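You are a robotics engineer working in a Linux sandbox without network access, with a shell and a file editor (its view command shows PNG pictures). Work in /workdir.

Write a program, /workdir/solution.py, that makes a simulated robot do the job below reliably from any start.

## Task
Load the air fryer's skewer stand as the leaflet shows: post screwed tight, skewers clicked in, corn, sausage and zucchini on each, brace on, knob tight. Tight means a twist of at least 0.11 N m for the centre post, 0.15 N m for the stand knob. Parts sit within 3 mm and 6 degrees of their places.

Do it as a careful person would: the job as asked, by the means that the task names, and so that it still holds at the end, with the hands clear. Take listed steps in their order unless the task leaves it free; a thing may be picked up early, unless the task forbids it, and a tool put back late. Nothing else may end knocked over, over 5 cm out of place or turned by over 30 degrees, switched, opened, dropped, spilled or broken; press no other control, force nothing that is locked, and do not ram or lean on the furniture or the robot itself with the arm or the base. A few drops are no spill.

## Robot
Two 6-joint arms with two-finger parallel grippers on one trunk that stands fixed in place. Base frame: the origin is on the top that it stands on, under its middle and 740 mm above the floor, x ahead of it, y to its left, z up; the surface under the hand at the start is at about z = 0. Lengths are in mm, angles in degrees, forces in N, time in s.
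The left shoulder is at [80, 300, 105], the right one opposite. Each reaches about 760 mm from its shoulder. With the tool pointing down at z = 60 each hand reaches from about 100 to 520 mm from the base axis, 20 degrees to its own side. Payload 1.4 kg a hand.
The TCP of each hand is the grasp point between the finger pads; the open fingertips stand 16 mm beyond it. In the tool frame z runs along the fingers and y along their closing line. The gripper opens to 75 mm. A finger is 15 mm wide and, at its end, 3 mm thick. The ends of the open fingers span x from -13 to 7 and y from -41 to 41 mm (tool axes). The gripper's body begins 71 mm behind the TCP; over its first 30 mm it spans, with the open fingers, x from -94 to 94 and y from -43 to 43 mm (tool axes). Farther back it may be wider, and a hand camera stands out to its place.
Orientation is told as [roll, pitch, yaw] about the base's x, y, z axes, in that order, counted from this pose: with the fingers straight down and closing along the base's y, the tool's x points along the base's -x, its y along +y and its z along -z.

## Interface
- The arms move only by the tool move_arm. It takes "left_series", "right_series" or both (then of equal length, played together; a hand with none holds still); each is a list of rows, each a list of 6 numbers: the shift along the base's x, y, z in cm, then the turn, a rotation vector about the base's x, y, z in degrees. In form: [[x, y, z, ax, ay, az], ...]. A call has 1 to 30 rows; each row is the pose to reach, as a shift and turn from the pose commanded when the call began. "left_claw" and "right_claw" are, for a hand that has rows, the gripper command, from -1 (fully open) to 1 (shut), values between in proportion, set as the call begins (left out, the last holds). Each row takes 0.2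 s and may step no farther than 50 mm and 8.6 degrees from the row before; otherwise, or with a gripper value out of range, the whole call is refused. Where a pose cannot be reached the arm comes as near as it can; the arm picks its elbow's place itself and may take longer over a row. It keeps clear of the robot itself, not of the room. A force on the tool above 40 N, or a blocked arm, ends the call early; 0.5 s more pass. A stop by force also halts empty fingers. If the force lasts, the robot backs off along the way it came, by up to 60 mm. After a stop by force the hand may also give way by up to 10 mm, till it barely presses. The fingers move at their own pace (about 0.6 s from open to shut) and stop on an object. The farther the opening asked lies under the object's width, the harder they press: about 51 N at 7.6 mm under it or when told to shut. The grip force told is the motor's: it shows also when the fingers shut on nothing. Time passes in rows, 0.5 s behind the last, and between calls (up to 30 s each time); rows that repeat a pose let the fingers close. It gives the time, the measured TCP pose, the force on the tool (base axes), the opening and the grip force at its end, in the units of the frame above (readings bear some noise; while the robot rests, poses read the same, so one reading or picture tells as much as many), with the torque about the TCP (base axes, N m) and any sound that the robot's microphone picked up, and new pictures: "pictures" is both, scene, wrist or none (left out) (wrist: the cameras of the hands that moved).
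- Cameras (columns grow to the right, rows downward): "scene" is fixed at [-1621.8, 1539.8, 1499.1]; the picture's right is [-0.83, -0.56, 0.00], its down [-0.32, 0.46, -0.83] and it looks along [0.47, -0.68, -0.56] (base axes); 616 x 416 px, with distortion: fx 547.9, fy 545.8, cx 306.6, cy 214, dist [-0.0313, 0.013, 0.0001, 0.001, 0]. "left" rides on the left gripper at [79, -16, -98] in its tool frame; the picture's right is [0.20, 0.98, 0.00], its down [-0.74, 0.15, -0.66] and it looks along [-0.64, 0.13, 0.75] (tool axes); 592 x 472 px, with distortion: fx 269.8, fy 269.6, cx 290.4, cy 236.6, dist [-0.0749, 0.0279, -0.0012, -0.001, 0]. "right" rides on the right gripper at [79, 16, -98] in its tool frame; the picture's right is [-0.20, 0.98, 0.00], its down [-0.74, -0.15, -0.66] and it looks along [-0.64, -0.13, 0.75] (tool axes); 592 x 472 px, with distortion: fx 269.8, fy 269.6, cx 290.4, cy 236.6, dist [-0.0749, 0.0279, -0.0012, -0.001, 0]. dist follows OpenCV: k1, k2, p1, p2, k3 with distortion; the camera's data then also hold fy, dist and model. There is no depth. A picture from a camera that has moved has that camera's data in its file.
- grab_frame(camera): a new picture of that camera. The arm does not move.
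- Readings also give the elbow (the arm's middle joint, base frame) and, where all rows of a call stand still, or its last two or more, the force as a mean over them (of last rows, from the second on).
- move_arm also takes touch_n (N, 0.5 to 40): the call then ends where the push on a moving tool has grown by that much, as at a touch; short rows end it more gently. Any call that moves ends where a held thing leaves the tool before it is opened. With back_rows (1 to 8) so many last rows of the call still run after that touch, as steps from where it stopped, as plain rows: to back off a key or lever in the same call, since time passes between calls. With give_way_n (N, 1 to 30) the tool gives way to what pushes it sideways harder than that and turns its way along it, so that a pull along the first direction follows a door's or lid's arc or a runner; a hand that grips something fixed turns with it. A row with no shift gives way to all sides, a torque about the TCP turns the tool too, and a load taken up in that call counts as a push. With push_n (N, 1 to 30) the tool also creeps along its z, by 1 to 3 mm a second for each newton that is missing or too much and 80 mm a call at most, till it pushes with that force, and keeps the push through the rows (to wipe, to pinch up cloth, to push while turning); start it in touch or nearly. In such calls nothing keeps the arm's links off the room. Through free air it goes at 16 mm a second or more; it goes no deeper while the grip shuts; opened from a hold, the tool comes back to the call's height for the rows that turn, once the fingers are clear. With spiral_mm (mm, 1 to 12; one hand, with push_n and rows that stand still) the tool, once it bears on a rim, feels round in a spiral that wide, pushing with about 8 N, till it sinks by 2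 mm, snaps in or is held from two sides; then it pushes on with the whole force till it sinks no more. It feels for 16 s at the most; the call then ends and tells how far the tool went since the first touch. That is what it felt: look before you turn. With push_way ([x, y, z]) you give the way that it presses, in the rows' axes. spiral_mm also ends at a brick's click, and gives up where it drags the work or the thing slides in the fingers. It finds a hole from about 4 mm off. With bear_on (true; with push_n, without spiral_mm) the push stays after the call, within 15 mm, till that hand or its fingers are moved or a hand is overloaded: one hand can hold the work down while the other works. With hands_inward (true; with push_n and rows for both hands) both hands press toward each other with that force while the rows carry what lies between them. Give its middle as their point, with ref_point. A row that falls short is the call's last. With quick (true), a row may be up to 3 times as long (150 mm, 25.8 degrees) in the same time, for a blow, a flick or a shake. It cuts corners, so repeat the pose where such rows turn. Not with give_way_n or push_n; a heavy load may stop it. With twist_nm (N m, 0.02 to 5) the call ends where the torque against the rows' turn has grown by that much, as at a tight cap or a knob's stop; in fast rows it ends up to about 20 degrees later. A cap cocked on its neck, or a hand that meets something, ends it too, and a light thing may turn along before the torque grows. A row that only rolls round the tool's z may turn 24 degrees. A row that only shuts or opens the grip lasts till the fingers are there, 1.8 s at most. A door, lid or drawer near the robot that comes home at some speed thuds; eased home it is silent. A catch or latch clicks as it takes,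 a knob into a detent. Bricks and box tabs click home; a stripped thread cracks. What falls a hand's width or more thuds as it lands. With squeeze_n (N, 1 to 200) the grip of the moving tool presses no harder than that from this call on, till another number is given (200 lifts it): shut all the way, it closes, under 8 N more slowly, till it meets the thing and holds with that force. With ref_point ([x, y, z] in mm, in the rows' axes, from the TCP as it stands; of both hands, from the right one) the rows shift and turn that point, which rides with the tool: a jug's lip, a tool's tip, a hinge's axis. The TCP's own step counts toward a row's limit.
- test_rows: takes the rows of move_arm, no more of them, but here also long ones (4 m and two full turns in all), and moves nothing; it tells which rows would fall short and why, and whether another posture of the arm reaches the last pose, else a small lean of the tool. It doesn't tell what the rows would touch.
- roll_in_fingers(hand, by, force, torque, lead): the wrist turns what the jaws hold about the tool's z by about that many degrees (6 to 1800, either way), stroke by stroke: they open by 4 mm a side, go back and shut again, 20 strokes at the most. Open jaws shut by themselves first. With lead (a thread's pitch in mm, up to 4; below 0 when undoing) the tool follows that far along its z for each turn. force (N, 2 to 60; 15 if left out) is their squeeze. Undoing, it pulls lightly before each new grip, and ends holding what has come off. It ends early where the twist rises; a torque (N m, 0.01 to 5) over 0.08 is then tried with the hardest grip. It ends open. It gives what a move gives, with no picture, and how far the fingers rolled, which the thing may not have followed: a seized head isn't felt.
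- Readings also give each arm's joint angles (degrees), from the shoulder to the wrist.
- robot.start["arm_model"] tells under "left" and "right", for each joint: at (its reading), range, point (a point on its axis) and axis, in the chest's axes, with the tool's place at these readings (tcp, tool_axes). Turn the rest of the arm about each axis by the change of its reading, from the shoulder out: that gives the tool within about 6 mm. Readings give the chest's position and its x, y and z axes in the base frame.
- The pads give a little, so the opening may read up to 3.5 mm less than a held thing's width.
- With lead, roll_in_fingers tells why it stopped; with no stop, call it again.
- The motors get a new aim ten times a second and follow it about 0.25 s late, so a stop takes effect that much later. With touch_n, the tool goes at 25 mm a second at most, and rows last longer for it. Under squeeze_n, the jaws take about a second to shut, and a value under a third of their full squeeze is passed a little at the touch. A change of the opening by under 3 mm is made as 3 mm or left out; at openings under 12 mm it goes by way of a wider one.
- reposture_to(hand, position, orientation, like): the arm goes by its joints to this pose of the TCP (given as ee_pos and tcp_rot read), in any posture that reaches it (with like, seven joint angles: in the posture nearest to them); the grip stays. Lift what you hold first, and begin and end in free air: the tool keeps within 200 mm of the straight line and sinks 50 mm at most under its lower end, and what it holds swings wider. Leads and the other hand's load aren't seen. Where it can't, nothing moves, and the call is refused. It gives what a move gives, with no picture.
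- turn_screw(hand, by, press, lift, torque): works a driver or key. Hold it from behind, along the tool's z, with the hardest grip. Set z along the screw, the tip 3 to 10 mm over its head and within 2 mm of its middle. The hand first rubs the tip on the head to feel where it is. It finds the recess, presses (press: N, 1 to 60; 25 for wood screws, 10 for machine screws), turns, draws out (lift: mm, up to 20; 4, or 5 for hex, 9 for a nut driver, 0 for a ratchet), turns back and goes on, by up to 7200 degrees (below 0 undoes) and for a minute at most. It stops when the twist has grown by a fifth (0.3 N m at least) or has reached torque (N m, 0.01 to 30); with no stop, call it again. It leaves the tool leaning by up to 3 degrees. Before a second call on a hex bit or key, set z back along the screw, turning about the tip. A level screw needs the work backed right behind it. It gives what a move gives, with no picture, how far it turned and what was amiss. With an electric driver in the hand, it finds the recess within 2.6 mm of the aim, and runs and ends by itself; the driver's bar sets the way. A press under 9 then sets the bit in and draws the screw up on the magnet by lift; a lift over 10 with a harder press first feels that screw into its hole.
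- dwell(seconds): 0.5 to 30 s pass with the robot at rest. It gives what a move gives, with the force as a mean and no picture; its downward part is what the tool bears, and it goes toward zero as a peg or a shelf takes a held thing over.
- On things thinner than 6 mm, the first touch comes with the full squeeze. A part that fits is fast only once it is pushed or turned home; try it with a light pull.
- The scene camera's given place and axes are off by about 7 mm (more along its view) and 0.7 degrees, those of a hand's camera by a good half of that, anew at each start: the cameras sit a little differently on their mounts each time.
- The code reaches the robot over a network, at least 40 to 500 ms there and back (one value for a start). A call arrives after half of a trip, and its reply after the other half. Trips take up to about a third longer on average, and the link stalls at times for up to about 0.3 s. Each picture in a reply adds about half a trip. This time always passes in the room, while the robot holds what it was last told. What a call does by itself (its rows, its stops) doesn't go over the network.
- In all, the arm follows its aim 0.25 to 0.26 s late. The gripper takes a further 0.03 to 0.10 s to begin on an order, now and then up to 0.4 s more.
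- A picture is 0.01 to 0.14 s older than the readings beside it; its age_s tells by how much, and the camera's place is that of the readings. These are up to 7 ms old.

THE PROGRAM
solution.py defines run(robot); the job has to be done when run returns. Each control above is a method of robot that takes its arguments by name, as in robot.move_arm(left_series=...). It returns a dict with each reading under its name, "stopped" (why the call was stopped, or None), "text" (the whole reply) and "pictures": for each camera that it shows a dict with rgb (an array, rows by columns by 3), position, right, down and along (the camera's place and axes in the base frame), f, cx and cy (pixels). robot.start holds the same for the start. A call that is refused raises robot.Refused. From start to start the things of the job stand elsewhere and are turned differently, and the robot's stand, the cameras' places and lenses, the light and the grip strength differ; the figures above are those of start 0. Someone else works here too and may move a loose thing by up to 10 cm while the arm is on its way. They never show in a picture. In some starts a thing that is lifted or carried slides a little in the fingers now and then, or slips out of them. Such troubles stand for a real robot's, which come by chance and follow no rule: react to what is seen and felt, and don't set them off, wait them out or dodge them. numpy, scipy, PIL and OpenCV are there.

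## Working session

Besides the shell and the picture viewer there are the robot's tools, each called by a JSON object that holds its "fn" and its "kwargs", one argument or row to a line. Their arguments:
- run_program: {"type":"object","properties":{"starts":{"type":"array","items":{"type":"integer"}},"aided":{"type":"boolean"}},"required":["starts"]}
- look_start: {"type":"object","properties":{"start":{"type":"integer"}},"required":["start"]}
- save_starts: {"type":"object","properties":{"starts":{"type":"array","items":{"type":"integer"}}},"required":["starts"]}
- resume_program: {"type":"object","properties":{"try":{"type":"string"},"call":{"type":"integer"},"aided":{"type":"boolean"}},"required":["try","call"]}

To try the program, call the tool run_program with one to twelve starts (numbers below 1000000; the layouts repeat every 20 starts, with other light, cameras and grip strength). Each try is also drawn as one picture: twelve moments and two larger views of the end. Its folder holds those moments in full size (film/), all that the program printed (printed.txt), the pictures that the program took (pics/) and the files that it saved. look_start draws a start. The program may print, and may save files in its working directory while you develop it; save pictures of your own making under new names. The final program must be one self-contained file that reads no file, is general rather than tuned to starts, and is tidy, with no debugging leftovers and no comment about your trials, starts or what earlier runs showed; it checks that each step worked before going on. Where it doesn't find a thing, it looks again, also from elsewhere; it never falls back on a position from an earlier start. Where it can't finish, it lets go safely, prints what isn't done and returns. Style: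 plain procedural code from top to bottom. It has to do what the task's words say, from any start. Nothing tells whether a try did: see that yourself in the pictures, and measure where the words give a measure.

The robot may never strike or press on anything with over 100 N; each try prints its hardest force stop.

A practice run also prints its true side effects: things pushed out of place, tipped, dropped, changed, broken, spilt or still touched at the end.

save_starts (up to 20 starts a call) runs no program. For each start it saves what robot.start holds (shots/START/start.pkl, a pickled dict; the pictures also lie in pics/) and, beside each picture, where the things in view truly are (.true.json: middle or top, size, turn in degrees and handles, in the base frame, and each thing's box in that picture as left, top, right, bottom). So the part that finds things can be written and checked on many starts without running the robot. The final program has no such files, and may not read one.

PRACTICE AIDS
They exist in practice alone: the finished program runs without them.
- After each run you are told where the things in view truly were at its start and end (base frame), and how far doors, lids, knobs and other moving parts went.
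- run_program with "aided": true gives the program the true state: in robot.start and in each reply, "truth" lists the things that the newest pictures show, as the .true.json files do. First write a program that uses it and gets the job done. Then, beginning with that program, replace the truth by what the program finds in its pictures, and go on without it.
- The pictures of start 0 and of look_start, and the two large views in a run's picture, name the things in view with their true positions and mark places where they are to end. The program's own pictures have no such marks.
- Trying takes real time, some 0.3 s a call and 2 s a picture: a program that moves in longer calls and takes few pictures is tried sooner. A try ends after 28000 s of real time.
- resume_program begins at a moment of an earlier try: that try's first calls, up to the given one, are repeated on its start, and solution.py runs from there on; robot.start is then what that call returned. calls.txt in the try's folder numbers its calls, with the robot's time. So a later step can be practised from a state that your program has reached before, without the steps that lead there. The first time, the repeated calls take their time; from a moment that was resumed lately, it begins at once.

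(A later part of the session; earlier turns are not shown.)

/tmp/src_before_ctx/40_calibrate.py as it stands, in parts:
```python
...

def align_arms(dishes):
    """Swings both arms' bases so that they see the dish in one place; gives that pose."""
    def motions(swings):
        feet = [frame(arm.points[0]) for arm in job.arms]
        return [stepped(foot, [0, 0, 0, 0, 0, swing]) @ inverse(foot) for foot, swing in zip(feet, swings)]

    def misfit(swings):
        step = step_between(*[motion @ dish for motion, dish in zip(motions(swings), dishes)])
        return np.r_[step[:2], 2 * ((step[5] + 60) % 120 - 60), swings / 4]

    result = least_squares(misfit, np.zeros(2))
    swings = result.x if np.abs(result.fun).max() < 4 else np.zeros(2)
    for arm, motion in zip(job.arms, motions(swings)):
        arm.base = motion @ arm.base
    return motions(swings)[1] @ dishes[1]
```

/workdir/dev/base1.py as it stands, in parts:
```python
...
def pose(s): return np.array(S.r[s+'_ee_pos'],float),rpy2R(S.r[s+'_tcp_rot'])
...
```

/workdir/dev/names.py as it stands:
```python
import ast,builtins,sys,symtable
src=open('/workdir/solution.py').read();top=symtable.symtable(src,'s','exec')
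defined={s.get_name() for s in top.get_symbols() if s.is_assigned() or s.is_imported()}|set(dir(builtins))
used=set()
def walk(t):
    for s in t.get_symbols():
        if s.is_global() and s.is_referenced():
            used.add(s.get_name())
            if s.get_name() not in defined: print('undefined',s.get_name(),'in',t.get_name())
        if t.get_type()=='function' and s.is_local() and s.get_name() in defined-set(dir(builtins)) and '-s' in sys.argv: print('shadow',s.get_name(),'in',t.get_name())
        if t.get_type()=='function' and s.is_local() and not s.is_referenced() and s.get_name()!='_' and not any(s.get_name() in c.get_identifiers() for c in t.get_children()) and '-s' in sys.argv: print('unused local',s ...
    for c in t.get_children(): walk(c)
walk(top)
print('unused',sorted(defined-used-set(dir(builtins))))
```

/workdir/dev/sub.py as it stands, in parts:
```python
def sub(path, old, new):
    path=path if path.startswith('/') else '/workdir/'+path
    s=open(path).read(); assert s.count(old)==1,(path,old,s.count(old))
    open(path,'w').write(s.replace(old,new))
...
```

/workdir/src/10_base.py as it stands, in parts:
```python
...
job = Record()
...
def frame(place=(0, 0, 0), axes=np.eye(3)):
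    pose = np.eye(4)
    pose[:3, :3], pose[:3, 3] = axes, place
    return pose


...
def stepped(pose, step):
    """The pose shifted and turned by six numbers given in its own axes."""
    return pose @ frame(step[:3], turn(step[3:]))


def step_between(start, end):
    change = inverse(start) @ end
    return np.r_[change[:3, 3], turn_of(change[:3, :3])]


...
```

```bash
cd /workdir; cat src/50_survey.py src/60_handle.py
```

```text
# ---------------------------------------------------------------- finding the loose things

TABLE_HUE = np.array([0.2, 0.3])
COUNTS = {"corn": 3, "sausage": 3, "zucchini": 3, "skewer": 3, "brace": 1, "post": 1, "knob": 1}
MIDDLES = {"corn": 9, "sausage": 9, "zucchini": 9, "skewer": 16, "knob": 9, "brace": 6, "post": 72}
BOARD_TOP, BOARD_CORNER = 10.0, 12.0
RACK_SLOTS = np.array([[50.0, y, 13.0] for y in (-66, -22, 22, 66)])


def cover_mask(view, clouds):
    """The parts of a picture that some clouds of points cover."""
    mask = np.zeros(view.colour.shape[:2], np.uint8)
    for cloud in clouds:
        cloud = cloud[unit(cloud - view.pose[:3, 3]) @ view.pose[:3, 2] > 0.4]
        if len(cloud) > 2:
            cv2.fillConvexPoly(mask, cv2.convexHull(np.round(project(view, cloud)).astype(np.int32)), 1)
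    return cv2.dilate(mask, np.ones((5, 5), np.uint8)).astype(np.float32)


def colour_maps(views, covers):
    """For each kind, where the table seen from above has its colour; and the points of these maps."""
    total, weights = 0, 1e-6
    for view in views:
        top, seen, points = top_view(view, np.log(view.colour + 6), (300, 0), 640, 20, 2.0)
        seen &= sample(cover_mask(view, covers), project(view, points)) < 0.5
        seen &= np.abs(points[..., 0] - 320) < 230
        wood = top[seen & (np.abs(top[..., 0] - top[..., 2] - 0.65) < 0.3)]
        if len(wood) > 500:
            weight = seen * unit(view.pose[:3, 3] - points)[..., 2].clip(0) ** 4
            total, weights = total + (top - np.median(wood, axis=0)) * weight[..., None], weights + weight
    colour = total / weights[..., None]
    tone = TABLE_HUE - np.diff(colour, axis=2)
    hue, depth = np.degrees(np.arctan2(tone[..., 1], tone[..., 0])), np.linalg.norm(tone, axis=2)
    dark = (colour.mean(2) < -0.35) & (depth < 0.3)
    metal = (depth < 0.2) & ~dark
    return {"corn": binary_fill_holes((np.abs(hue - 77) < 10) & (depth > 0.42)),
            "sausage": (np.abs(hue - 15) < 22) & (depth > 0.35),
            "zucchini": (np.abs(hue - 108) < 22) & (depth > 0.22),
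            "knob": dark, "skewer": dark, "brace": metal, "post": metal}, points


def blobs(mask, points, radius, count):
    """The middles of the clearest patches of about some radius that are not yet accounted for."""
    mask = cv2.morphologyEx(mask.astype(np.float32), cv2.MORPH_TOPHAT, np.ones((35, 35)))
    for thing in job.things:
        if thing.kind in (*COUNTS, "dish"):
            for x, y, _ in (carry(thing.pose, SHAPES[thing.kind].edges[:, :3]) - points[0, 0]) / 2:
                cv2.circle(mask, (round(x), round(y)), 4, 0, -1)
    score = cv2.GaussianBlur(mask, (0, 0), radius / 3.5) - 0.8 * cv2.GaussianBlur(mask, (0, 0), radius)
    spots = []
    while len(spots) < count and score.max() > 0.2:
        spots.append(points[np.unravel_index(score.argmax(), score.shape)] * [1, 1, 0])
        score[np.linalg.norm(points[..., :2] - spots[-1][:2], axis=2) < 25] = 0
    return spots


def best_views(views, place, count=4):
    def worth(view):
        pixels = project(view, place + ring(8) * 25)[None]
        ray = view.pose[:3, 3] - place
        seen = (in_picture(view, pixels) & (sample(hand_mask(view), pixels) < 0.5)).mean()
        return seen * ray[2] / (ray @ ray) * (unit(ray) @ view.pose[:3, 2] < -0.5)

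    views = sorted(views, key=worth)[-count:]
    return [view for view in views if worth(view) >= 0.3 * worth(views[-1])]


def off_board(place):
    """How far a place lies outside the nearest board's rounded edge, and which way is out."""
    ways = [np.array([900.0, 0, 0])]
    for board in known("vegetable board") + known("skewer board"):
        local = carry(inverse(board.pose), place)
        excess = (np.abs(local) - SHAPES[board.kind].slabs[0][1] + BOARD_CORNER).clip(1e-3)
        ways.append(board.pose[:3, :3] @ (np.sign(local) * excess * [1, 1, 0]))
    way = min(ways, key=np.linalg.norm)
    return np.linalg.norm(way) - BOARD_CORNER, unit(way)


def resting_poses(kind, spot):
    """The ways in which a thing may stand, hang over a board's edge or lie with its middle at a spot.

    Each comes with the least and the greatest distance off the board at which it is possible.
    """
    radius, middle = SHAPES[kind].radius, MIDDLES[kind]
    distance, outward = off_board(spot)
    ground = BOARD_TOP * (distance < 0)

    def placed(height, axes):
        return frame([*spot[:2], height], axes) @ frame(-middle * UP)

    if kind == "brace":
        return [(placed(ground + middle, turn(heading * UP)), -np.inf, np.inf) for heading in range(0, 120, 6)]
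    if kind in ("post", "skewer"):
        poses = [(placed(RACK_SLOTS[0, 2] + middle, np.eye(3)), -np.inf, 0 if known("skewer board") else np.inf)]
    else:
        poses = [(placed(BOARD_TOP + middle, np.eye(3)), -np.inf, 0), (placed(middle, np.eye(3)), radius, np.inf)]
        for tilt in range(12, 40, 4):
            sine, cosine = np.sin(np.radians(tilt)), np.cos(np.radians(tilt))
            overhang = (BOARD_TOP / sine - radius) * cosine + middle * sine
            if BOARD_TOP / sine < 2.2 * radius:
                poses.append((placed(radius * sine + middle * cosine, turn(tilt * cross(UP, outward))), overhang, overhang))
    headings = range(0, 180, 20) if kind in FOODS else range(0, 360, 20 if kind == "knob" else 10)
    lying = turn([0, {"post": 88, "skewer": 95}.get(kind, 90), 0])
    poses += [(placed(ground + radius, turn(heading * UP) @ lying), -np.inf, np.inf) for heading in headings]
    return [(pose, least, most) for pose, least, most in poses if least - 10 < distance < most + 10]


def middle_of(thing):
    return thing.pose @ frame(MIDDLES[thing.kind] * UP)


def lies(thing):
    return lean(thing.pose) > 60


def locate(views, kind, spot, reach, others):
    """The thing of some kind that best explains the pictures within reach of a spot."""
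    views, best = best_views(views, spot), None
    others = [other for other in others if np.linalg.norm(other.pose[:3, 3] - spot) < 150]
    for reach, step in ((reach, 3), (5, 1)):
        trials = [make_thing(kind, frame(spot))]
        for pose, least, most in resting_poses(kind, spot):
            if best is None or np.trace(pose[:3, :3].T @ best.pose[:3, :3]) > 2.4:
                thing = make_thing(kind, pose)
                thing.score = slide(views, thing, reach, step, others) - 0.06 * lies(thing)
                distance = off_board(middle_of(thing)[:3, 3])[0]
                thing.score -= 0.005 * max(0, least - distance - 1, distance - most - 1) ** 1.5
                trials.append(thing)
        best = max(trials, key=lambda thing: thing.score)
        spot = middle_of(best)[:3, 3]
    if kind == "brace" or lies(best):
        search(views, [best], grid(4, 4, 8, step=2), grid(12, 12, 0, step=4), 1.5, others, middle_of(best))
        fit(views, [best], [3, 3, 3, 4, 4, 3], middle_of(best), others=others)
        best.score = slide(views, best, 4, 1, others) - 0.06 * lies(best)
    return best


def find_flat(views, kind, spots, reach):
    """Notes the board or the leaflet where it best matches the pictures within reach of some spots."""
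    trials = []
    for spot in spots:
        thing = make_thing(kind, frame(spot))
        trials.append((search(views, [thing], grid(reach, reach, 0, step=5), grid(0, 0, 16, step=4), 3.0), thing))
    thing = max(trials, key=lambda trial: trial[0])[1]
    search(views, [thing], grid(8, 8, 0, step=2), grid(0, 0, 3, step=1), 1.5)
    fit(views, [thing], [4, 4, 0.1, 0.01, 0.01, 2])
    if match(views, [thing], np.zeros((1, 3)), 2.0)[0] > 0.2 or not known(kind):
        job.things = [other for other in job.things if other.kind != kind] + [thing]


def known(kind):
    return [thing for thing in job.things if thing.kind == kind and not thing.mounted]


def find_loose(views, kind, spots, mask, points):
    """Notes as many things of a kind as are still to be mounted, from the spots that match best in shape and colour."""
    wanted = COUNTS[kind] - sum(thing.kind == kind for thing in job.things)
    found, others = [], [thing for thing in job.things if thing.kind in COUNTS]
    for spot in spots:
        if sum(thing.score > 0.5 for thing in found) < wanted:
            thing = locate(views, kind, spot, 60 if kind == "brace" else 12, job.things)
            inside = np.linalg.norm(points[..., :2] - middle_of(thing)[:2, 3], axis=2) < min(SHAPES[kind].radius, 13)
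            thing.score *= min(0.5 + mask[inside].sum() / (inside.sum() + 1), 1)
            log("found", kind, round(thing.score, 2), middle_of(thing)[:3, 3], round(lean(thing.pose)))
            found = sorted(found + [thing], key=lambda thing: -thing.score - 0.15 * (thing.score > 0.3 and not lies(thing)))
            found = [thing for k, thing in enumerate(found) if all(apart(thing, other) for other in found[:k] + others)]
    job.things += [thing for thing in found if thing.score > 0.25][:wanted]


def apart(thing, other):
    return np.linalg.norm(middle_of(thing)[:3, 3] - middle_of(other)[:3, 3]) > 15


def read_table(views):
    """Notes the leaflet, the boards and all loose things that the pictures show."""
    find_flat(views, "leaflet", [450, 0, 0] + grid(0, 180, 0, step=90), 50)
    right_views = [view for view in views if view.arm is job.right]
    find_flat(right_views, "vegetable board", [300, -260, 0] + grid(90, 90, 0, step=90), 50)
    covers = [cloud_of([thing]) for thing in job.things if thing.kind in (*COUNTS, "leaflet")] + job.plinths
    maps, points = colour_maps(views, covers)
    for kind in COUNTS:
        spots = blobs(maps[kind], points, 12 if kind == "brace" else SHAPES[kind].radius, 10)
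        if kind == "post":
            spots = [carry(board.pose, RACK_SLOTS[0]) * [1, 1, 0] for board in known("skewer board")] + spots
        find_loose(views, kind, spots, maps[kind], points)
        racked = [thing.pose[:3, 3] for thing in known("skewer") if not lies(thing)]
        if kind == "skewer" and len(racked) == 3:
            find_flat(views, "skewer board", [np.mean(racked, axis=0) - RACK_SLOTS[2]], 15)
    note("survey", views, job.things)


def forget_loose():
    job.things = [thing for thing in job.things if thing.mounted or thing.kind not in (*COUNTS, "unseen")]


def survey():
    """Looks the table over with both hands, from above anything that may stand on it; gives the pictures."""
    views = []
    for arm in job.arms[::-1]:
        park(other_arm(arm))
        views += scan(arm, grid(175, 250, 0, step=25) + [290, job.dish.pose[1, 3] + arm.sign * 260, 15], 7)
    job.things = [thing for thing in job.things if thing.kind != "unseen"]
    read_table(views)
    return views


# ---------------------------------------------------------------- choosing a grip

PAD = np.array([-1.0, 0.0, 8.0])
PARTS = {
    "post": Record(tip=62.0, width=22.0, spare=14, squeeze=200, sway=3.0, seat=8.0, entry=10.0),
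    "skewer": Record(tip=27.0, width=3.6, spare=18, squeeze=200, sway=0.2, seat=8.0, entry=10.0),
    "corn": Record(tip=4.0, width=43.0, spare=14, squeeze=6, sway=0.4, seat=30.0, entry=74.0),
    "sausage": Record(tip=4.0, width=33.0, spare=14, squeeze=6, sway=0.4, seat=48.0, entry=56.0),
    "zucchini": Record(tip=4.0, width=39.0, spare=14, squeeze=6, sway=0.4, seat=66.0, entry=38.0),
    "brace": Record(tip=4.5, width=26.0, spare=12, squeeze=200, sway=3.0, seat=90.0, entry=24.0),
    "knob": Record(tip=4.0, width=30.0, spare=14, squeeze=200, sway=0.5, seat=102.0, entry=12.0),
}
FASTENED = ("post", "skewer", "knob")
HEADINGS = np.arange(0, 360, 10)
LOOK_HEIGHT = 45.0


def grip_pose(kind, heading, tilt):
    """The tool's pose in a thing's own frame."""
    axes = tool_axes(heading, tilt)
    lowest = min(axes[2] @ (corner - PAD) for corner in (FINGER_FRONT[0] * [1, 0, 1], FINGER_BACK[0]))
    return frame((PARTS[kind].tip - lowest) * UP - axes @ PAD, axes)


def in_seat(thing, seat):
    step = step_between(job.dish.pose @ seat, thing.pose)
    return np.hypot(*step[:2]) < 5 and step[2] < PARTS[thing.kind].entry and lean(thing.pose) < 15


def rate_line(arm, tool, length, solids, around, ease=1.0):
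    """How good a straight way up from a tool pose is: its clearance, cut down near the joints' limits."""
    rating = 15.0
    for height in np.linspace(length, 0, 2 + int(length / 20)):
        pose = shifted(tool, height * UP)
        angles = solve(arm, pose)
        if angles is None:
            return -np.inf
        rating = min(rating, clearance(pose, solids, around, ease), 2 * joint_room(arm, angles) - 3, angles[2] - 25)
        if rating < 0:
            break
    return rating - 0.01 * abs(angles[5])


def rate_seat(arm, kind, seat, grip):
    """How well the hand can bring a thing to its seat, with the thing turned by each of the HEADINGS."""
    part = PARTS[kind]
    solids = hand_solids(arm, part.width + 10)
    around = surroundings(arm, [thing for thing in known(kind) if in_seat(thing, seat)])
    return np.array([rate_line(arm, stepped(job.dish.pose @ seat, [0, 0, 7, 0, 0, heading]) @ inverse(grip),
                               part.entry + 13, solids, around) for heading in HEADINGS])


def plan_grips(arm, thing, seat):
    """The grips with which the arm can both take a thing and seat it, each after its rating."""
    part, plans = PARTS[thing.kind], []
    solids, around = hand_solids(arm, part.width + part.spare), surroundings(arm, [thing])
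    for tilt in range(-20, 61, 10):
        seating = rate_seat(arm, thing.kind, seat, inverse(grip_pose(thing.kind, 0, tilt)))
        if thing.kind == "brace":
            seating = np.tile(seating.reshape(3, -1).max(0), 3)
        elif thing.kind in ("post", "knob"):
            seating[:] = np.min([np.roll(seating, k) for k in range(9)], axis=0).max()
        else:
            seating[:] = seating.max()
        for heading, limit in zip(HEADINGS[seating > 0], seating[seating > 0]):
            tool = grip_pose(thing.kind, heading, tilt)
            taking = rate_line(arm, thing.pose @ tool, LOOK_HEIGHT, solids, around, 3.5)
            if taking > 0:
                plans.append((np.sqrt(taking * limit) - 0.08 * abs(tilt - 10), thing, inverse(tool)))
    return plans


# ---------------------------------------------------------------- picking things up

def glide(arm, start, end, pace):
    """Moves the tool along a straight line with its joints kept loose. False if it was stopped."""
    postures = straight(arm, start, end, pace)
    expect(postures is not None, f"the {arm.side} arm cannot reach that far")
    return play(arm, wiggled(postures[:-1], 2.3, 2.3) + postures[-1:])


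def holds(arm):
    return arm.held is not None and opening(arm) > 1.3


def approach(kind, seat):
    """Takes an open hand over the thing of that kind that it can grip best; gives the arm, the thing and the grip."""
    part = PARTS[kind]
    things = [thing for thing in known(kind) if in_seat(thing, seat)] or known(kind)
    expect(things, f"no {kind} is to be seen")
    for arm in job.arms[::-1] if kind in FOODS else job.arms:
        park(other_arm(arm))
        plans = [plan for thing in things for plan in plan_grips(arm, thing, seat)]
        set_opening(arm, part.width + part.spare)
        for rating, thing, grip in sorted(plans, key=lambda plan: -plan[0])[:60]:
            goal = thing.pose @ inverse(grip)
            inward = 4 * unit(arm.points[0] - goal[:3, 3])
            if travel(arm, solve(arm, shifted(goal, LOOK_HEIGHT * UP)), 4, [solve(arm, shifted(goal, inward), 0.5)]):
                log("plan", arm.side, kind, round(rating, 1), "tilt", round(180 - lean(grip)), "of", len(plans))
                return arm, thing, grip
    raise Setback(f"no hand can get to the {kind}")


def look_closely(arm, thing, seat):
    """Finds the thing under the hand afresh; tells whether it is still about as the grip was planned."""
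    view, planned = take_view(arm), thing.pose
    others = [other for other in job.things if other is not thing]
    if in_seat(thing, seat):
        expect(measure_stand(view) > 0.4, "the stand is not where it was")
        seen = locate_in_seat(view, thing.kind, seat, others)
    else:
        seen = locate([view], thing.kind, middle_of(thing)[:3, 3], 15, others)
    sway = 3 if lean(seen.pose) > 1 else 0.4
    share = fit([view], [seen], [3, 3, 1, sway, sway, 3], middle_of(seen), others=others)
    note("seen", view, [seen], share, seen.score)
    expect(share > 0.3 and seen.score > 0.25, f"the {thing.kind} is not where it was")
    alike = [stepped(seen.pose, [0, 0, 0, 0, 0, heading]) for heading in range(0, 360, 120 if thing.kind == "brace" else 1)]
    thing.pose = max(alike, key=lambda pose: np.trace(pose[:3, :3].T @ planned[:3, :3]))
    change = step_between(planned, thing.pose)
    return np.linalg.norm(change[:3]) < 10 and np.linalg.norm(change[3:]) < 6


def take_hold(kind, seat):
    """Grips a thing of that kind where it is; gives the arm."""
    part = PARTS[kind]
    for _ in range(3):
        arm, thing, grip = approach(kind, seat)
        if look_closely(arm, thing, seat):
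            break
    goal = thing.pose @ inverse(grip)
    expect(glide(arm, tool_pose(arm), goal, 5), f"the hand bumped beside the {kind}")
    settle(arm, goal, 1.5)
    expect(np.linalg.norm(tool_pose(arm)[:3, 3] - goal[:3, 3]) < 6, f"the hand does not get down beside the {kind}")
    set_opening(arm, 0, part.squeeze)
    call("dwell", seconds=0.5)
    log("gripped", state(arm))
    if abs(opening(arm) - part.width + 0.8) > 1.3 + 0.07 * part.width:
        set_opening(arm, part.width + part.spare)
        raise Setback(f"the fingers missed the {kind}")
    arm.held, arm.source = thing, tool_pose(arm)
    arm.grip, arm.sway = inverse(arm.source) @ thing.pose, 3.0 if lean(thing.pose) > 3 else part.sway
    return arm


def lift(arm, seat):
    height = 35.0
    if in_seat(arm.held, seat):
        height = PARTS[arm.held.kind].entry + 15 - offset_from(arm, seat)[2]
    expect(glide(arm, arm.source, shifted(arm.source, height * UP), 3) and holds(arm), f"the {arm.held.kind} did not come up")


def let_go(arm):
    """Opens the fingers and takes the hand straight up, over the top of the stand."""
    thing = arm.held
    thing.pose = tool_pose(arm) @ arm.grip
    set_opening(arm, PARTS[thing.kind].width + 10)
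    arm.held = arm.grip = None
    rise(arm, max(132 - tool_pose(arm)[2, 3], 25))


def put_back(arm):
    """Sets the held thing down where it was taken from."""
    above = shifted(arm.source, max(125 - arm.source[2, 3], 35) * UP)
    if any(travel(arm, solve(arm, pose), 2) for pose in (shifted(arm.source, 35 * UP), above)):
        glide(arm, tool_pose(arm), arm.source, 2)
    else:
        height = cloud_of([make_thing(arm.held.kind, tool_pose(arm) @ arm.grip)])[:, 2].min()
        glide(arm, tool_pose(arm), shifted(tool_pose(arm), -height * UP), 2)
    let_go(arm)


# ---------------------------------------------------------------- lining a held thing up with its seat

def stand():
    return [job.dish] + [thing for thing in job.things if thing.mounted]


def measure_stand(view):
    """Finds the stand in a picture; gives the share of its outline seen."""
    others = [thing for thing in job.things if thing not in stand()]
    level = frame([*job.dish.pose[:2, 3], 0], turn([0, 0, heading_of(job.dish.pose)]))
    move_things(stand(), level @ inverse(job.dish.pose))
    search([view], stand(), grid(6, 6, 3, step=1.0), grid(0, 0, 3, step=1.5), 1.0, others)
    return fit([view], stand(), [3, 3, 2, 0.4, 0.4, 3], None, (3, 2, 2), others)


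def find_stand(arm):
    """Looks for the stand, which may have been moved."""
    for view in scan(arm, job.dish.pose[:3, 3] + grid(160, 160, 0, step=40), 5):
        place = spot_dish(view, job.dish.pose[:3, 3], 130)
        if place is not None:
            move_things(stand(), frame(place - job.dish.pose[:3, 3]))
            search([view], stand(), grid(8, 8, 0, step=2), grid(0, 0, 56, step=4), 2.0)
            if measure_stand(view) > 0.5:
                return
    raise Setback("the stand is not to be seen")


def locate_in_seat(view, kind, seat, others):
    """The thing of some kind that best explains a picture at a seat or on its way down to it."""
    thing = make_thing(kind, job.dish.pose @ seat)
    shifts = np.arange(-5, PARTS[kind].entry + 2)[:, None, None] * UP + grid(1, 1, 0, step=1)
    thing.score = search([view], [thing], shifts.reshape(-1, 3), others=others)
    return thing


def take_side_view(arm):
    """A picture from the other hand, placed so that it shows the stand where this hand saw it."""
    view, before = take_view(other_arm(arm)), job.dish.pose
    view.beyond = [(tool_pose(arm), hand_solids(arm, opening(arm)))]
    share = measure_stand(view)
    note("side stand", view, stand(), share)
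    motion = before @ inverse(job.dish.pose)
    move_things(stand(), motion)
    view.pose, view.tool = motion @ view.pose, motion @ view.tool
    expect(share > 0.4, "the other hand does not see the stand")
    return view


def watch(watcher, thing, sight, hands=()):
    """Sets a hand where it sees a thing at the stand across some line of sight, past the hands (pose and solids)."""
    points = cloud_of([thing])
    points = np.vstack([carry(job.dish.pose, ring(12) * 90 + 16 * UP), points[::len(points) // 24]])
    eyes, middle = watcher.cameras[:, :3, 3], points[12:].mean(0)
    sharp = sharpness(watcher, points, 0)
    for tool, solids in hands:
        sharp *= ~behind_hand(eyes, points, tool, solids)
    for other in stand():
        sharp *= ~behind_thing(eyes, points, other)
    across = np.linalg.norm(np.cross(unit(middle - eyes), unit(sight)), axis=1)
    steep = np.clip(2 * unit(eyes - job.dish.pose[:3, 3])[:, 2], 0, 1)
    go_to_best(watcher, sharp[:, 12:].mean(1) * (sharp[:, :12] > 0).mean(1) * across * steep ** 2, 35)


def measure_hold(arm):
    """Finds the stand, and how the held thing sits between the fingers, in pictures from both hands."""
    thing, view = arm.held, take_view(arm)
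    expect(holds(arm), f"the {thing.kind} slipped out of the fingers")
    thing.pose = view.tool @ arm.grip
    share = measure_stand(view)
    note("own stand", view, stand(), share)
    expect(share > 0.4, "the stand is not where it was")
    views = [view, take_side_view(arm)]
    across = view.tool[:3, 1]
    along = unit(cross(across, thing.pose[:3, 2]))
    pivot = frame(carry(view.tool, PAD), np.transpose([along, across, cross(along, across)]))
    others = [other for other in job.things if other is not thing]
    sway = arm.sway
    search(views, [thing], grid(5, 2, 7, step=1.0) @ pivot[:3, :3].T, grid(0, 2 * sway, 0, step=2), 1.0, others, pivot)
    share = fit(views, [thing], [2, 1, 2, sway / 3, sway, 3], pivot, (3, 2, 2), others)
    note("held", views, [thing], share)
    expect(share > 0.3, f"the {thing.kind} is not seen in the fingers")
    arm.grip = inverse(view.tool) @ thing.pose


def holding_at(arm, seat, height, heading=0.0):
    """The tool's pose that has the held thing at some height over its seat."""
    return stepped(job.dish.pose @ seat, [0, 0, height, 0, 0, heading]) @ inverse(arm.grip)


def offset_from(arm, seat):
    return step_between(job.dish.pose @ seat, tool_pose(arm) @ arm.grip)


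def line_up(arm, seat):
    """Brings the held thing just over its seat; gives the seat, turned as suits the hand."""
    kind, part = arm.held.kind, PARTS[arm.held.kind]
    ratings = rate_seat(arm, kind, seat, arm.grip)
    if kind == "brace":
        ratings[HEADINGS % 120 > 0] = -np.inf
    elif kind in ("post", "knob"):
        ratings = np.min([np.roll(ratings, k) for k in range(9)], axis=0)
    expect(ratings.max() > 0, f"there is no room to seat the {kind}")
    seat = stepped(seat, [0, 0, 0, 0, 0, HEADINGS[ratings.argmax()]])
    expect(travel(arm, solve(arm, holding_at(arm, seat, part.entry + 20)), 5), f"the {kind} did not get to the stand")
    tool = holding_at(arm, seat, part.entry + 8)
    held, hand = make_thing(kind, tool @ arm.grip), (tool, hand_solids(arm, opening(arm)))
    watch(other_arm(arm), held, (middle_of(held) - tool @ arm.mount)[:3, 3], [hand])
    for attempt in range(5):
        before = holding_at(arm, seat, part.entry + 6)
        measure_hold(arm)
        after = holding_at(arm, seat, part.entry + 6)
        log("offset", offset_from(arm, seat), "change", step_between(before, after))
        settle(arm, after, 0.8)
        if attempt and np.linalg.norm(after[:3, 3] - before[:3, 3]) < 2:
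            break
    return seat
```

```bash
cd /workdir; cat src/70_mount.py src/90_run.py dev/hook.py dev/f1.py dev/f2.py dev/c1.py dev/lib.py
```

```text
# ---------------------------------------------------------------- seating things

def lower(arm, seat, start, end, pace):
    """Lets the held thing down over its seat; gives the height that it came to."""
    glide(arm, holding_at(arm, seat, start), holding_at(arm, seat, end), pace)
    return offset_from(arm, seat)[2]


def enter(arm, seat):
    """Lowers the lined-up thing into its hole or on to its pin, feeling round if it stands on the rim."""
    entry = PARTS[arm.held.kind].entry
    height = lower(arm, seat, entry + 6, entry - 9, 0.8)
    log("enter", offset_from(arm, seat), state(arm))
    if height > entry - 3:
        pressing = holding_at(arm, seat, entry - 9)
        shifts = np.tile(ring(10), (3, 1)) * np.minimum(np.linspace(1, 6, 30), np.linspace(30, 0, 30))[:, None]
        postures = [solve(arm, shifted(pressing, shift), 0.5) for shift in shifts]
        expect(all(angles is not None for angles in postures), f"the {arm.side} arm cannot reach that far")
        play(arm, wiggled(postures[:-1], 2.3, 2.3) + postures[-1:])
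        height = offset_from(arm, seat)[2]
        log("felt", offset_from(arm, seat), state(arm))
    return height < entry - 3


def click(arm, seat):
    """Presses the skewer straight down, harder and harder, until it snaps in."""
    resting = solve(arm, holding_at(arm, seat, 0), 0.5)
    for force in (8, 14, 20, 25, 30, 34, 38):
        pressing = resting + deflection(arm, resting, -force * UP, (job.dish.pose @ seat)[:3, 3])
        moved = play(arm, wiggled(np.linspace(commanded(arm), pressing, 5)[1:], 2.3, 2.0) + [pressing])
        log("push", force, offset_from(arm, seat), state(arm))
        if "snap" in job.heard or not moved:
            break
    play(arm, list(np.linspace(commanded(arm), resting, 4)[1:]) + fading(resting, 4))
    return "snap" in job.heard


def twist(arm):
    """The torque against a clockwise turn; the joints' friction adds up to 0.16 N m to it."""
    return job.reply[arm.side + "_ft_torque"][2]


def swing(arm, seat, start, end, height, pace):
    """Postures that turn the hand about the seat's axis from one heading to another."""
    headings = np.linspace(start, end, 2 + int(abs(end - start) / pace))[1:]
    postures = [solve(arm, holding_at(arm, seat, height, heading), 0.5) for heading in headings]
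    expect(all(angles is not None for angles in postures), f"the {arm.side} arm cannot turn that far")
    return postures


def tighten(arm, seat, height, last):
    """Turns on in small steps; true once the twist stays well above what is asked."""
    heading, twists = offset_from(arm, seat)[5], [0.0]
    for heading in np.arange(heading - 3, max(heading - 28, last), -2.0):
        play(arm, swing(arm, seat, heading, heading, height - 6, 2))
        twists.append(twist(arm))
        log("more", round(twist(arm), 2), offset_from(arm, seat), state(arm))
        if min(twists[-2:]) > 0.35 or min(twists[-5:]) > 0.28:
            return True
    return False


def screw(arm, seat):
    """Turns the held thing clockwise, stroke by stroke, until the wrist feels it tight."""
    park(other_arm(arm))
    free = rate_seat(arm, arm.held.kind, seat, arm.grip) > 0
    first = 10.0 * np.argmin([*free[1:10], False])
    last = max(-10.0 * np.argmin([*free[:-15:-1], False]), first - 160)
    expect(first - last > 30, f"there is no room to turn the {arm.held.kind}")
    heading, turned, top = 0.0, 0.0, offset_from(arm, seat)[2]
    log("strokes", first, last)
    while turned < 9 * 360:
        height = max(top - turned / 360, 0)
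        met = not play(arm, swing(arm, seat, heading, last, height - 6, 6), twist_nm=0.12) or twist(arm) > 0.24
        log("turn", met, round(turned), round(twist(arm), 2), offset_from(arm, seat), state(arm))
        tight = met and tighten(arm, seat, height, last)
        turned, heading = turned + max(heading - offset_from(arm, seat)[5], 10), offset_from(arm, seat)[5]
        if tight or heading < last + 30:
            play(arm, swing(arm, seat, heading, heading, height, 6))
            if tight:
                return True
            set_opening(arm, PARTS[arm.held.kind].width + 10)
            back = swing(arm, seat, heading, first, height, 7)
            play(arm, back + fading(back[-1], 4))
            set_opening(arm, 0)
            expect(holds(arm), f"the {arm.held.kind} is not between the fingers")
            heading = first
    return False


def fasten(arm, seat):
    """Brings the entered thing home in the way that it needs; tells whether that was felt or heard."""
    if arm.held.kind == "skewer":
        return click(arm, seat)
    if arm.held.kind in ("post", "knob"):
        return screw(arm, seat)
    lower(arm, seat, PARTS[arm.held.kind].entry - 9, 6, 3)
    log("down", offset_from(arm, seat), state(arm))
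    return lower(arm, seat, 6, -5, 1.5) < 6


def inspect(view, kind, seat):
    """Notes a thing of that kind if a picture shows one in the seat; gives its height over the seat."""
    expect(measure_stand(view) > 0.4, "the stand is not where it was")
    job.things = [thing for thing in job.things if thing not in known(kind) or not in_seat(thing, seat)]
    thing = locate_in_seat(view, kind, seat, job.things)
    share = fit([view], [thing], [1, 1, 2, 0.5, 0.5, 1], others=job.things)
    note("inspect", view, [thing], share, thing.score, step_between(job.dish.pose @ seat, thing.pose)[2])
    if share < 0.3 or thing.score < 0.25:
        return np.inf
    job.things.append(thing)
    return step_between(job.dish.pose @ seat, thing.pose)[2]


def note_mounted(kind, seat):
    for thing in known(kind):
        if in_seat(thing, seat):
            thing.mounted, thing.pose = True, job.dish.pose @ seat


def mount(kind, seat):
    """Takes a thing of that kind, or goes on with the one in hand, and fixes it in its seat."""
    job.heard, entered = "", False
    arm = next((arm for arm in job.arms if arm.held), None)
    if arm is None:
        arm = take_hold(kind, seat)
        entered = kind in FASTENED and in_seat(arm.held, seat)
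        if not entered:
            lift(arm, seat)
    if entered:
        seat = stepped(seat, [0, 0, 0, 0, 0, offset_from(arm, seat)[5]])
    else:
        seat = line_up(arm, seat)
        expect(enter(arm, seat) and holds(arm), f"the {kind} did not go in")
    thing = arm.held
    try:
        fast = fasten(arm, seat)
    finally:
        let_go(arm)
        job.things.remove(thing)
    expect(inspect(take_view(arm), kind, seat) < 3.5 and fast, f"the {kind} is not home")
    note_mounted(kind, seat)


# ---------------------------------------------------------------- the job

ATTEMPTS = 7


def wake(robot):
    job.robot, job.reply, job.heard, job.random = robot, robot.start, "", np.random.default_rng(0)
    job.arms = job.left, job.right = make_arm("left"), make_arm("right")
    job.things = [make_thing("unseen", frame())]
    job.fixed = np.vstack([skin(0, 0, 60, 0, 400)] + [skin(*arm.points[0][:2], 45, 0, 130) for arm in job.arms])[::7]
    job.plinths = [grid(40, 100, 0, step=20) + arm.points[0] * [1, 1, 0] for arm in job.arms]
    for arm in job.arms:
        play(arm, sweep(arm, commanded(arm), commanded(arm) + [0, -30, 10, 0, 0, 0], 20))


def prepare():
    """Calibrates both arms on the dish and finds all things on the table."""
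    job.things, dishes = [make_thing("unseen", frame())], []
    for arm in job.arms:
        park(other_arm(arm))
        dishes.append(calibrate(arm))
    job.dish = make_thing("dish", align_arms(dishes))
    job.things.append(job.dish)
    views, dishes = survey(), []
    for arm in job.arms:
        park(other_arm(arm))
        dishes.append(refine_calibration(arm))
    job.dish.pose = align_arms(dishes)
    for view in views:
        place_view(view)
    forget_loose()
    read_table(views)


def recover(kind, seat, attempt):
    """Draws the hands out of the work and looks afresh; tells whether the seat turns out to be filled."""
    call("dwell", seconds=2)
    for arm in job.arms:
        if arm.held and not holds(arm):
            let_go(arm)
        rise(arm, 140 - tool_pose(arm)[2, 3] + (35 if arm.held else 0))
        if arm.held and attempt % 3 == 2:
            put_back(arm)
        arm.sway = 5.0
    for arm in job.arms:
        park(arm)
    free = job.right if job.left.held else job.left
    if other_arm(free).held:
        find_stand(free)
        return False
    forget_loose()
    job.things.append(make_thing("unseen", frame()))
    find_stand(free)
    watch(free, make_thing(kind, job.dish.pose @ seat), UP)
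    filled = inspect(take_view(free), kind, seat) < 3.5 and kind not in FASTENED
    if filled:
        note_mounted(kind, seat)
    survey()
    return filled


def carry_out(kind, seat):
    """Mounts one thing, looking afresh and trying again after each setback."""
    for attempt in range(ATTEMPTS):
        try:
            if not (attempt and recover(kind, seat, attempt)):
                mount(kind, seat)
            return
        except Setback as setback:
            print(f"{kind}: {setback}")
    raise Setback(f"the {kind} could not be mounted")


def stand_back():
    """Sets down whatever is held and takes both hands clear."""
    for arm in job.arms:
        with suppress(Setback):
            if arm.held:
                put_back(arm) if holds(arm) else let_go(arm)
            rise(arm, 140 - tool_pose(arm)[2, 3])
            park(arm)


def run(robot):
    steps = [("post", np.zeros(3))] + [(kind, spoke) for kind in ("skewer", *FOODS) for spoke in SPOKES]
    steps += [("brace", np.zeros(3)), ("knob", np.zeros(3))]
    try:
        wake(robot)
        prepare()
        while steps:
            kind, place = steps[0]
            carry_out(kind, frame(place + PARTS[kind].seat * UP))
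            steps.pop(0)
        print("The skewer stand is loaded.")
    except Setback as setback:
        print(f"Stopped: {setback}. Not mounted: {', '.join(kind for kind, _ in steps)}.")
    stand_back()


# ================================================================ DEV
import pickle, time
np.set_printoptions(linewidth=200, suppress=True, precision=2)
LOGF = open("log.txt", "w")
VIEWS = []
def log(*a):
    LOGF.write(f"[{job.reply['clock']:.0f} c{NC[0]}] " + " ".join(map(str, a)) + "\n"); LOGF.flush()
NC = [0]
TAG = [""]
_call = call
def call(control, **k):
    r = _call(control, **k); NC[0] += 1
    extra = {a: b for a, b in r.items() if a not in job.robot.start and "mean force" not in a and "joints allow" not in a and "stops so far" not in a}
    lines = [l for l in r["text"].split("\n") if l.split(":")[0] not in r]
    if r["stopped"] or extra or lines: log("  !!", control, r["stopped"], extra, lines)
    return r
_allowed = allowed
def allowed(arm, postures):
    real = job.robot; said = []
    class R:
        Refused = real.Refused
        def test_rows(s, **k):
            try: r = real.test_rows(**k)
            except real.Refused as e: said.append(str(e)); raise
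            said.append(r["text"]); return r
    job.robot = R(); NC[0] += 1
    try: r = _allowed(arm, postures)
    finally: job.robot = real
    if not r: log("  not allowed", len(postures), postures[0], postures[-1], said[0][:260])
    return r
def take_view(arm):
    r = job.robot.grab_frame(camera=arm.side); NC[0] += 1
    v = make_view(arm, r["pictures"][arm.side], read_angles(arm), opening(arm))
    v.truth = r.get("truth"); job.truth = v.truth
    v.rec = dict(side=arm.side, pic=v.lens, angles=v.angles, width=v.width, truth=v.truth, tag=TAG[0], call=NC[0], offset=arm.offset.copy(), base=arm.base.copy(), mount=arm.mount.copy(),
                 things=[(t.kind, t.pose.copy(), t.mounted, t is arm.held) for t in job.things])
    VIEWS.append(v.rec)
    return v
def dump():
    pickle.dump(dict(start={k: v for k, v in job.robot.start.items()}, views=VIEWS, cal={a.side: (a.offset, a.mount, a.base) for a in job.arms}), open("views.pkl", "wb"))
KIND = {"drip dish": "dish", "centre post": "post", "skewer": "skewer", "corn wheel": "corn", "sausage piece": "sausage", "zucchini round": "zucchini", "three-armed brace": "brace", "stand knob": "knob"}
def from_truth(lists):
    out = []
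    for T in lists:
        for t in T or []:
            k = KIND.get(t["name"]) or ("leaflet" if "leaflet" in t["name"] else None)
            if k is None or k == "dish": continue
            c = np.array(t["centre"], float); c[2] -= t["size"][2] / 2
            p = frame(c, turn([0, 0, t["yaw"] + 90]))
            if k == "leaflet": p = stepped(p, [-96, 0, 0, 0, 0, 0])
            out = [o for o in out if not (o.kind == k and np.linalg.norm(o.pose[:3, 3] - p[:3, 3]) < 15)] + [make_thing(k, p)]
    return out
def truth_things():
    L = [job.robot.start["truth"]] + [v["truth"] for v in VIEWS]
    d = [t for T in L for t in T if t["name"] == "drip dish"][0]
    C = frame([0, 0, 0], turn([0, 0, (heading_of(job.dish.pose) - d["yaw"] - 90 + 60) % 120 - 60]))
    C[:2, 3] = job.dish.pose[:2, 3] - (C[:3, :3] @ d["centre"])[:2]
    job.C = C
    out = from_truth(L)
    for t in out:
        if t.kind == "brace": t.pose = stepped(t.pose, [-13, 0, 0, 0, 0, 0])
    for name in ("vegetable board", "skewer board"):
        t = [t for T in L for t in T if t["name"] == name][0]
        out.append(make_thing(name, frame([*t["centre"][:2], 0], turn([0, 0, t["yaw"] + 90]))))
    for t in out: t.pose = C @ t.pose
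    return out
def checkpoint(name):
    st = {k: v for k, v in vars(job).items() if k not in ("robot",)}
    pickle.dump((st, job.robot.start, NC[0]), open(f"ck_{name}.pkl", "wb")); log("CHECKPOINT", name, "call", NC[0])
def restore(robot, path):
    global NUMBERS
    st, start, NC[0] = pickle.load(open(path, "rb"))
    vars(job).update(st); job.reply = dict(job.reply, **robot.start); NUMBERS = counter(100000 + 1000 * NC[0])
    class R:
        def __getattr__(s, k): return start if k == "start" else getattr(robot, k)
    job.robot = R()
def snap(view, things, name, sc=3):
    im = (255 * (view.lens["rgb"][:, :, ::-1] / 255.) ** .7).astype("uint8"); im = cv2.resize(im, None, fx=sc, fy=sc, interpolation=cv2.INTER_CUBIC)
    U = (project(view, outline(view, things, [t for t in job.things if t not in things])[:, :3]) + .5) * sc - .5
    for u in U: cv2.circle(im, tuple(np.round(u * 16).astype(int)), 12, (0, 0, 255), -1, cv2.LINE_AA, 4)
    c = project(view, cloud_of(things).mean(0)) * sc; w = 900 if len(things) > 1 or things[0].kind in ("dish", "brace") else 600
    x, y = int(np.clip(c[0] - w / 2, 0, im.shape[1] - w)), int(np.clip(c[1] - w / 2, 0, im.shape[0] - w))
    cv2.imwrite(f"s{view.rec['call']:04d}_{name.replace(' ', '_')}.jpg", cv2.resize(im[y:y + w, x:x + w], (600, 600), interpolation=cv2.INTER_AREA))
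def true_of(thing):
    T = [t for t in job.truth or [] if KIND.get(t["name"]) == thing.kind]
    if not T or not hasattr(job, "C"): return ""
    c = carry(inverse(job.C), cloud_of([thing]).mean(0)); t = min(T, key=lambda t: np.linalg.norm(t["centre"] - c))
    return f"| true {carry(job.C, t['centre']).round()} z {t['foot_top_z'][0]} tilt {t['tilt']} yaw {t['yaw']}"
def set_C():
    D = [t for v in VIEWS for t in v["truth"] or [] if t["name"] == "drip dish"]
    if D:
        d = D[-1]; C = frame([0, 0, 0], turn([0, 0, (heading_of(job.dish.pose) - d["yaw"] - 90 + 60) % 120 - 60]))
        C[:2, 3] = job.dish.pose[:2, 3] - (C[:3, :3] @ d["centre"])[:2]; job.C = C
def note(name, views, things, *a):
    if name == "survey":
        set_C(); job.truth = [t for v in views for t in v.truth or []]
        for t in things:
            if not t.mounted: log("  SURVEY", t.kind, round(float(t.score), 2), t.pose[:3, 3], f"lean {lean(t.pose):.0f}", true_of(t))
        return
    log(name, things[0].kind, *[round(float(x), 2) for x in a], things[0].pose[:3, 3], f"lean {lean(things[0].pose):.1f} h {heading_of(things[0].pose):.1f}", true_of(things[0]))
    for v in views if isinstance(views, list) else [views]: snap(v, things, name)
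def state(arm, ref=None):
    r = job.reply; s = arm.side; t = tool_pose(arm)
    out = f"dq {commanded(arm) - read_angles(arm)} F {r[s + '_wrist_force']} T {r[s + '_ft_torque']} w {r[s + '_gripper_width']} g {r[s + '_gripper_force']}"
    if ref is not None and arm.grip is not None: out = f"part {step_between(ref, t @ arm.grip)} " + out
    return out
def jtorque(arm):
    q = read_angles(arm); ch = links(arm, q); tcp = forward(arm, q)[:3, 3]
    F = np.array(job.reply[arm.side + "_wrist_force"]); T = np.array(job.reply[arm.side + "_ft_torque"])
    return np.array([-(l[:3, :3] @ ax) @ (cross(tcp - carry(l, o), F) / 1000 + T) for l, ax, o in zip(ch, arm.axes, arm.points)])

T0 = time.time()
_mount, _recover, _run, _print = mount, recover, run, print
def print(*a): _print(f"[{job.reply['clock']:.0f} c{NC[0]}]", *a); log("PRINT", *a)
def mount(kind, seat):
    checkpoint(f"{NC[0]:04d}_mount_{kind}"); log("real", round(time.time() - T0)); _mount(kind, seat)
def recover(kind, seat, attempt):
    job.pending = (kind, seat, attempt); checkpoint(f"{NC[0]:04d}_recover_{kind}"); return _recover(kind, seat, attempt)
def run(robot):
    try: _run(robot)
    except Exception:
        import traceback; log(traceback.format_exc()); _print("EXC", traceback.format_exc()[-400:])
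    finally: dump(); log("real", round(time.time() - T0))
N = dict(line=0, fast=0)
_line_up, _fasten = line_up, fasten
def line_up(arm, seat):
    N["line"] += 1
    expect(N["line"] > 2, "INJECTED line-up")
    return _line_up(arm, seat)
def fasten(arm, seat):
    N["fast"] += 1
    return N["fast"] > 1 and _fasten(arm, seat)
def _run(robot):
    try:
        wake(robot); prepare()
        carry_out("skewer", frame(SPOKES[0] + 8 * UP))
        tilted = [t for t in job.things if t.kind in FOODS and lean(t.pose) > 5][:2]
        for t, z in zip(tilted, (30, 48)):
            PARTS[t.kind].entry = 104 - z
            hidden = [o for o in known(t.kind) if o is not t]
            for o in hidden: o.kind = [k for k in FOODS if k != t.kind][0]
            carry_out(t.kind, frame(SPOKES[0] + z * UP))
            for o in hidden: o.kind = t.kind
    except Setback as e: print("END", e)
    stand_back()
exec(open('/workdir/dev/lib.py').read())
for run in sys.argv[1:]:
    V=load(os.path.basename(run));out=[]
    d=truth_dish(V)
    for arm in job.arms:
        arm.sightings=[]
        for v in [v for v in V if v.arm is arm and v.rec['call']<125]:
            if len(v.rec['things'])>1 and v.rec['things'][0][0]=='unseen': continue
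            seen=sight_dish(v,d[:3,3],150)
            if seen is not None: arm.sightings.append((v.angles,inverse(v.pose)@seen))
        p,n=calibrate_joints(arm);f=arm.points[0]
        rad=np.linalg.norm((p[:3,3]-f)[:2])-np.linalg.norm((d[:3,3]-f)[:2]);sw=angle_about(UP,(p[:3,3]-f)*[1,1,0],(d[:3,3]-f)*[1,1,0])
        out.append(f"{arm.side} n{n}/{len(arm.sightings)} radial {rad:5.1f} swing {sw:5.1f} heading {(heading_of(p)+sw-heading_of(d)+60)%120-60:5.1f}")
    print(run[-8:],*out,flush=True)
import sys,pickle,glob,json,time,os
sys.path.insert(0,'/workdir/dev')
from mont import mont
exec(compile(''.join(open(f).read() for f in sorted(glob.glob('/workdir/src/*.py'))),'SRC','exec'))
np.set_printoptions(linewidth=200,suppress=True,precision=2)
def draw(view,things,others=(),sc=2,crop=None,gamma=.7,col=(0,0,255)):
    im=(255*(view.lens['rgb'][:,:,::-1]/255.)**gamma).astype('uint8');im=cv2.resize(im,None,fx=sc,fy=sc,interpolation=cv2.INTER_CUBIC)
    e=outline(view,things,others) if things else np.zeros((0,7))
    U=(project(view,e[:,:3])+.5)*sc-.5
    for u in U: cv2.circle(im,tuple(np.round(u*16).astype(int)),12,col,-1,cv2.LINE_AA,4)
    if crop:
        c=(U.min(0)+U.max(0))/2 if len(U) else np.array([300,200])*sc
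        x=int(np.clip(c[0]-crop[0]/2,0,im.shape[1]-crop[0]));y=int(np.clip(c[1]-crop[1]/2,0,im.shape[0]-crop[1]))
        im=im[y:y+crop[1],x:x+crop[0]]
    return im
def load(run):
    D=pickle.load(open(f'/workdir/runs/{run}/views.pkl','rb'));job.robot=Record(start=D['start']);job.reply=D['start'];job.random=np.random.default_rng(0)
    job.arms=job.left,job.right=make_arm('left'),make_arm('right');V=[]
    for a in job.arms: a.mount0=a.mount.copy();a.offset,a.mount,a.base=(tuple(D['cal'][a.side])+(frame(),))[:3]
    for r in D['views']:
        v=make_view(getattr(job,r['side']),r['pic'],r['angles'],r['width']);v.rec=r;v.tag=r['tag'];V.append(v)
    return V
def truth_dish(V):
    t=[t for v in V for t in v.rec['truth'] or [] if t['name']=='drip dish'][0]
    return frame([*t['centre'][:2],0],turn([0,0,t['yaw']+90]))
def note(*a): pass
def log(*a): print(*a)
def scene(v):
    """restore job.things as at view v"""
    job.things=[]
    for k,p,m,h in v.rec['things']:
        t=make_thing(k,p.copy());t.mounted=m;job.things.append(t)
        if k=='dish': job.dish=t
        if h: v.arm.held=t
KIND = {"drip dish": "dish", "centre post": "post", "skewer": "skewer", "corn wheel": "corn", "sausage piece": "sausage", "zucchini round": "zucchini", "three-armed brace": "brace", "stand knob": "knob","vegetable board":"vegetable board","skewer board":"skewer board","skewer stand leaflet":"leaflet"}
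RUNS={int(d.split('start')[1]):os.path.basename(d) for d in glob.glob('/workdir/runs/01[67]_start*')}
def truths(V):
    """true things (kind, centre in my frame, tilt, yaw)"""
    L=[]
    for T in [job.robot.start['truth']]+[v.rec['truth'] for v in V]:
        for t in T or []:
            if t['name'] in KIND and not any(o['name']==t['name'] and np.linalg.norm(np.array(o['centre'])-t['centre'])<15 for o in L): L.append(t)
    d=[t for t in L if t['name']=='drip dish'][0]
    dish=[p for k,p,m,h in V[-1].rec['things'] if k=='dish'][0]
    C=frame([0,0,0],turn([0,0,(heading_of(dish)-d['yaw']-90+60)%120-60]));C[:2,3]=dish[:2,3]-(C[:3,:3]@d['centre'])[:2]
    job.dish=make_thing('dish',dish);job.things=[job.dish]
    return [Record(kind=KIND[t['name']],centre=carry(C,t['centre']),tilt=t['tilt'],yaw=t['yaw']+90+heading_of(C),low=t['foot_top_z'][0]) for t in L]
```

```bash
cd /workdir; cat dev/sub.py; python3 - <<'E'
exec(open('dev/sub.py').read())
s=open('src/40_calibrate.py').read()
i=s.index('def align_arms')
s=s[:i]+'''def align_arms(dishes):
    """Shifts and swings both arms' bases so that they see the dish in one place; gives that pose."""
    def motions(unknown):
        return [stepped(frame(arm.points[0]), [x, y, 0, 0, 0, swing]) @ frame(-arm.points[0])
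                for arm, (x, y, swing) in zip(job.arms, unknown.reshape(2, 3))]

    def misfit(unknown):
        step = step_between(*[motion @ dish for motion, dish in zip(motions(unknown), dishes)])
        return np.r_[5 * step[:2], (step[5] + 60) % 120 - 60, unknown / ([6, 6, 2.5] * 2)]

    corrections = motions(least_squares(misfit, np.zeros(6)).x)
    for arm, motion in zip(job.arms, corrections):
        arm.base = motion @ arm.base
    return corrections[1] @ dishes[1]
'''
open('src/40_calibrate.py','w').write(s)
sub('src/70_mount.py','if share < 0.3 or thing.score < 0.25:','if share < 0.3 or thing.score < 0.18:')
E
./build.sh f1; python3 dev/names.py
```

```text
def sub(path, old, new):
    path=path if path.startswith('/') else '/workdir/'+path
    s=open(path).read(); assert s.count(old)==1,(path,old,s.count(old))
    open(path,'w').write(s.replace(old,new))
def between(path, a, b, new):
    path=path if path.startswith('/') else '/workdir/'+path
    s=open(path).read(); i=s.index(a); j=s.index(b,i+1) if b else len(s)
    open(path,'w').write(s[:i]+new+s[j:])
1830 solution.py
unused ['PEG', 'jtorque', 'restore', 'truth_things']
```

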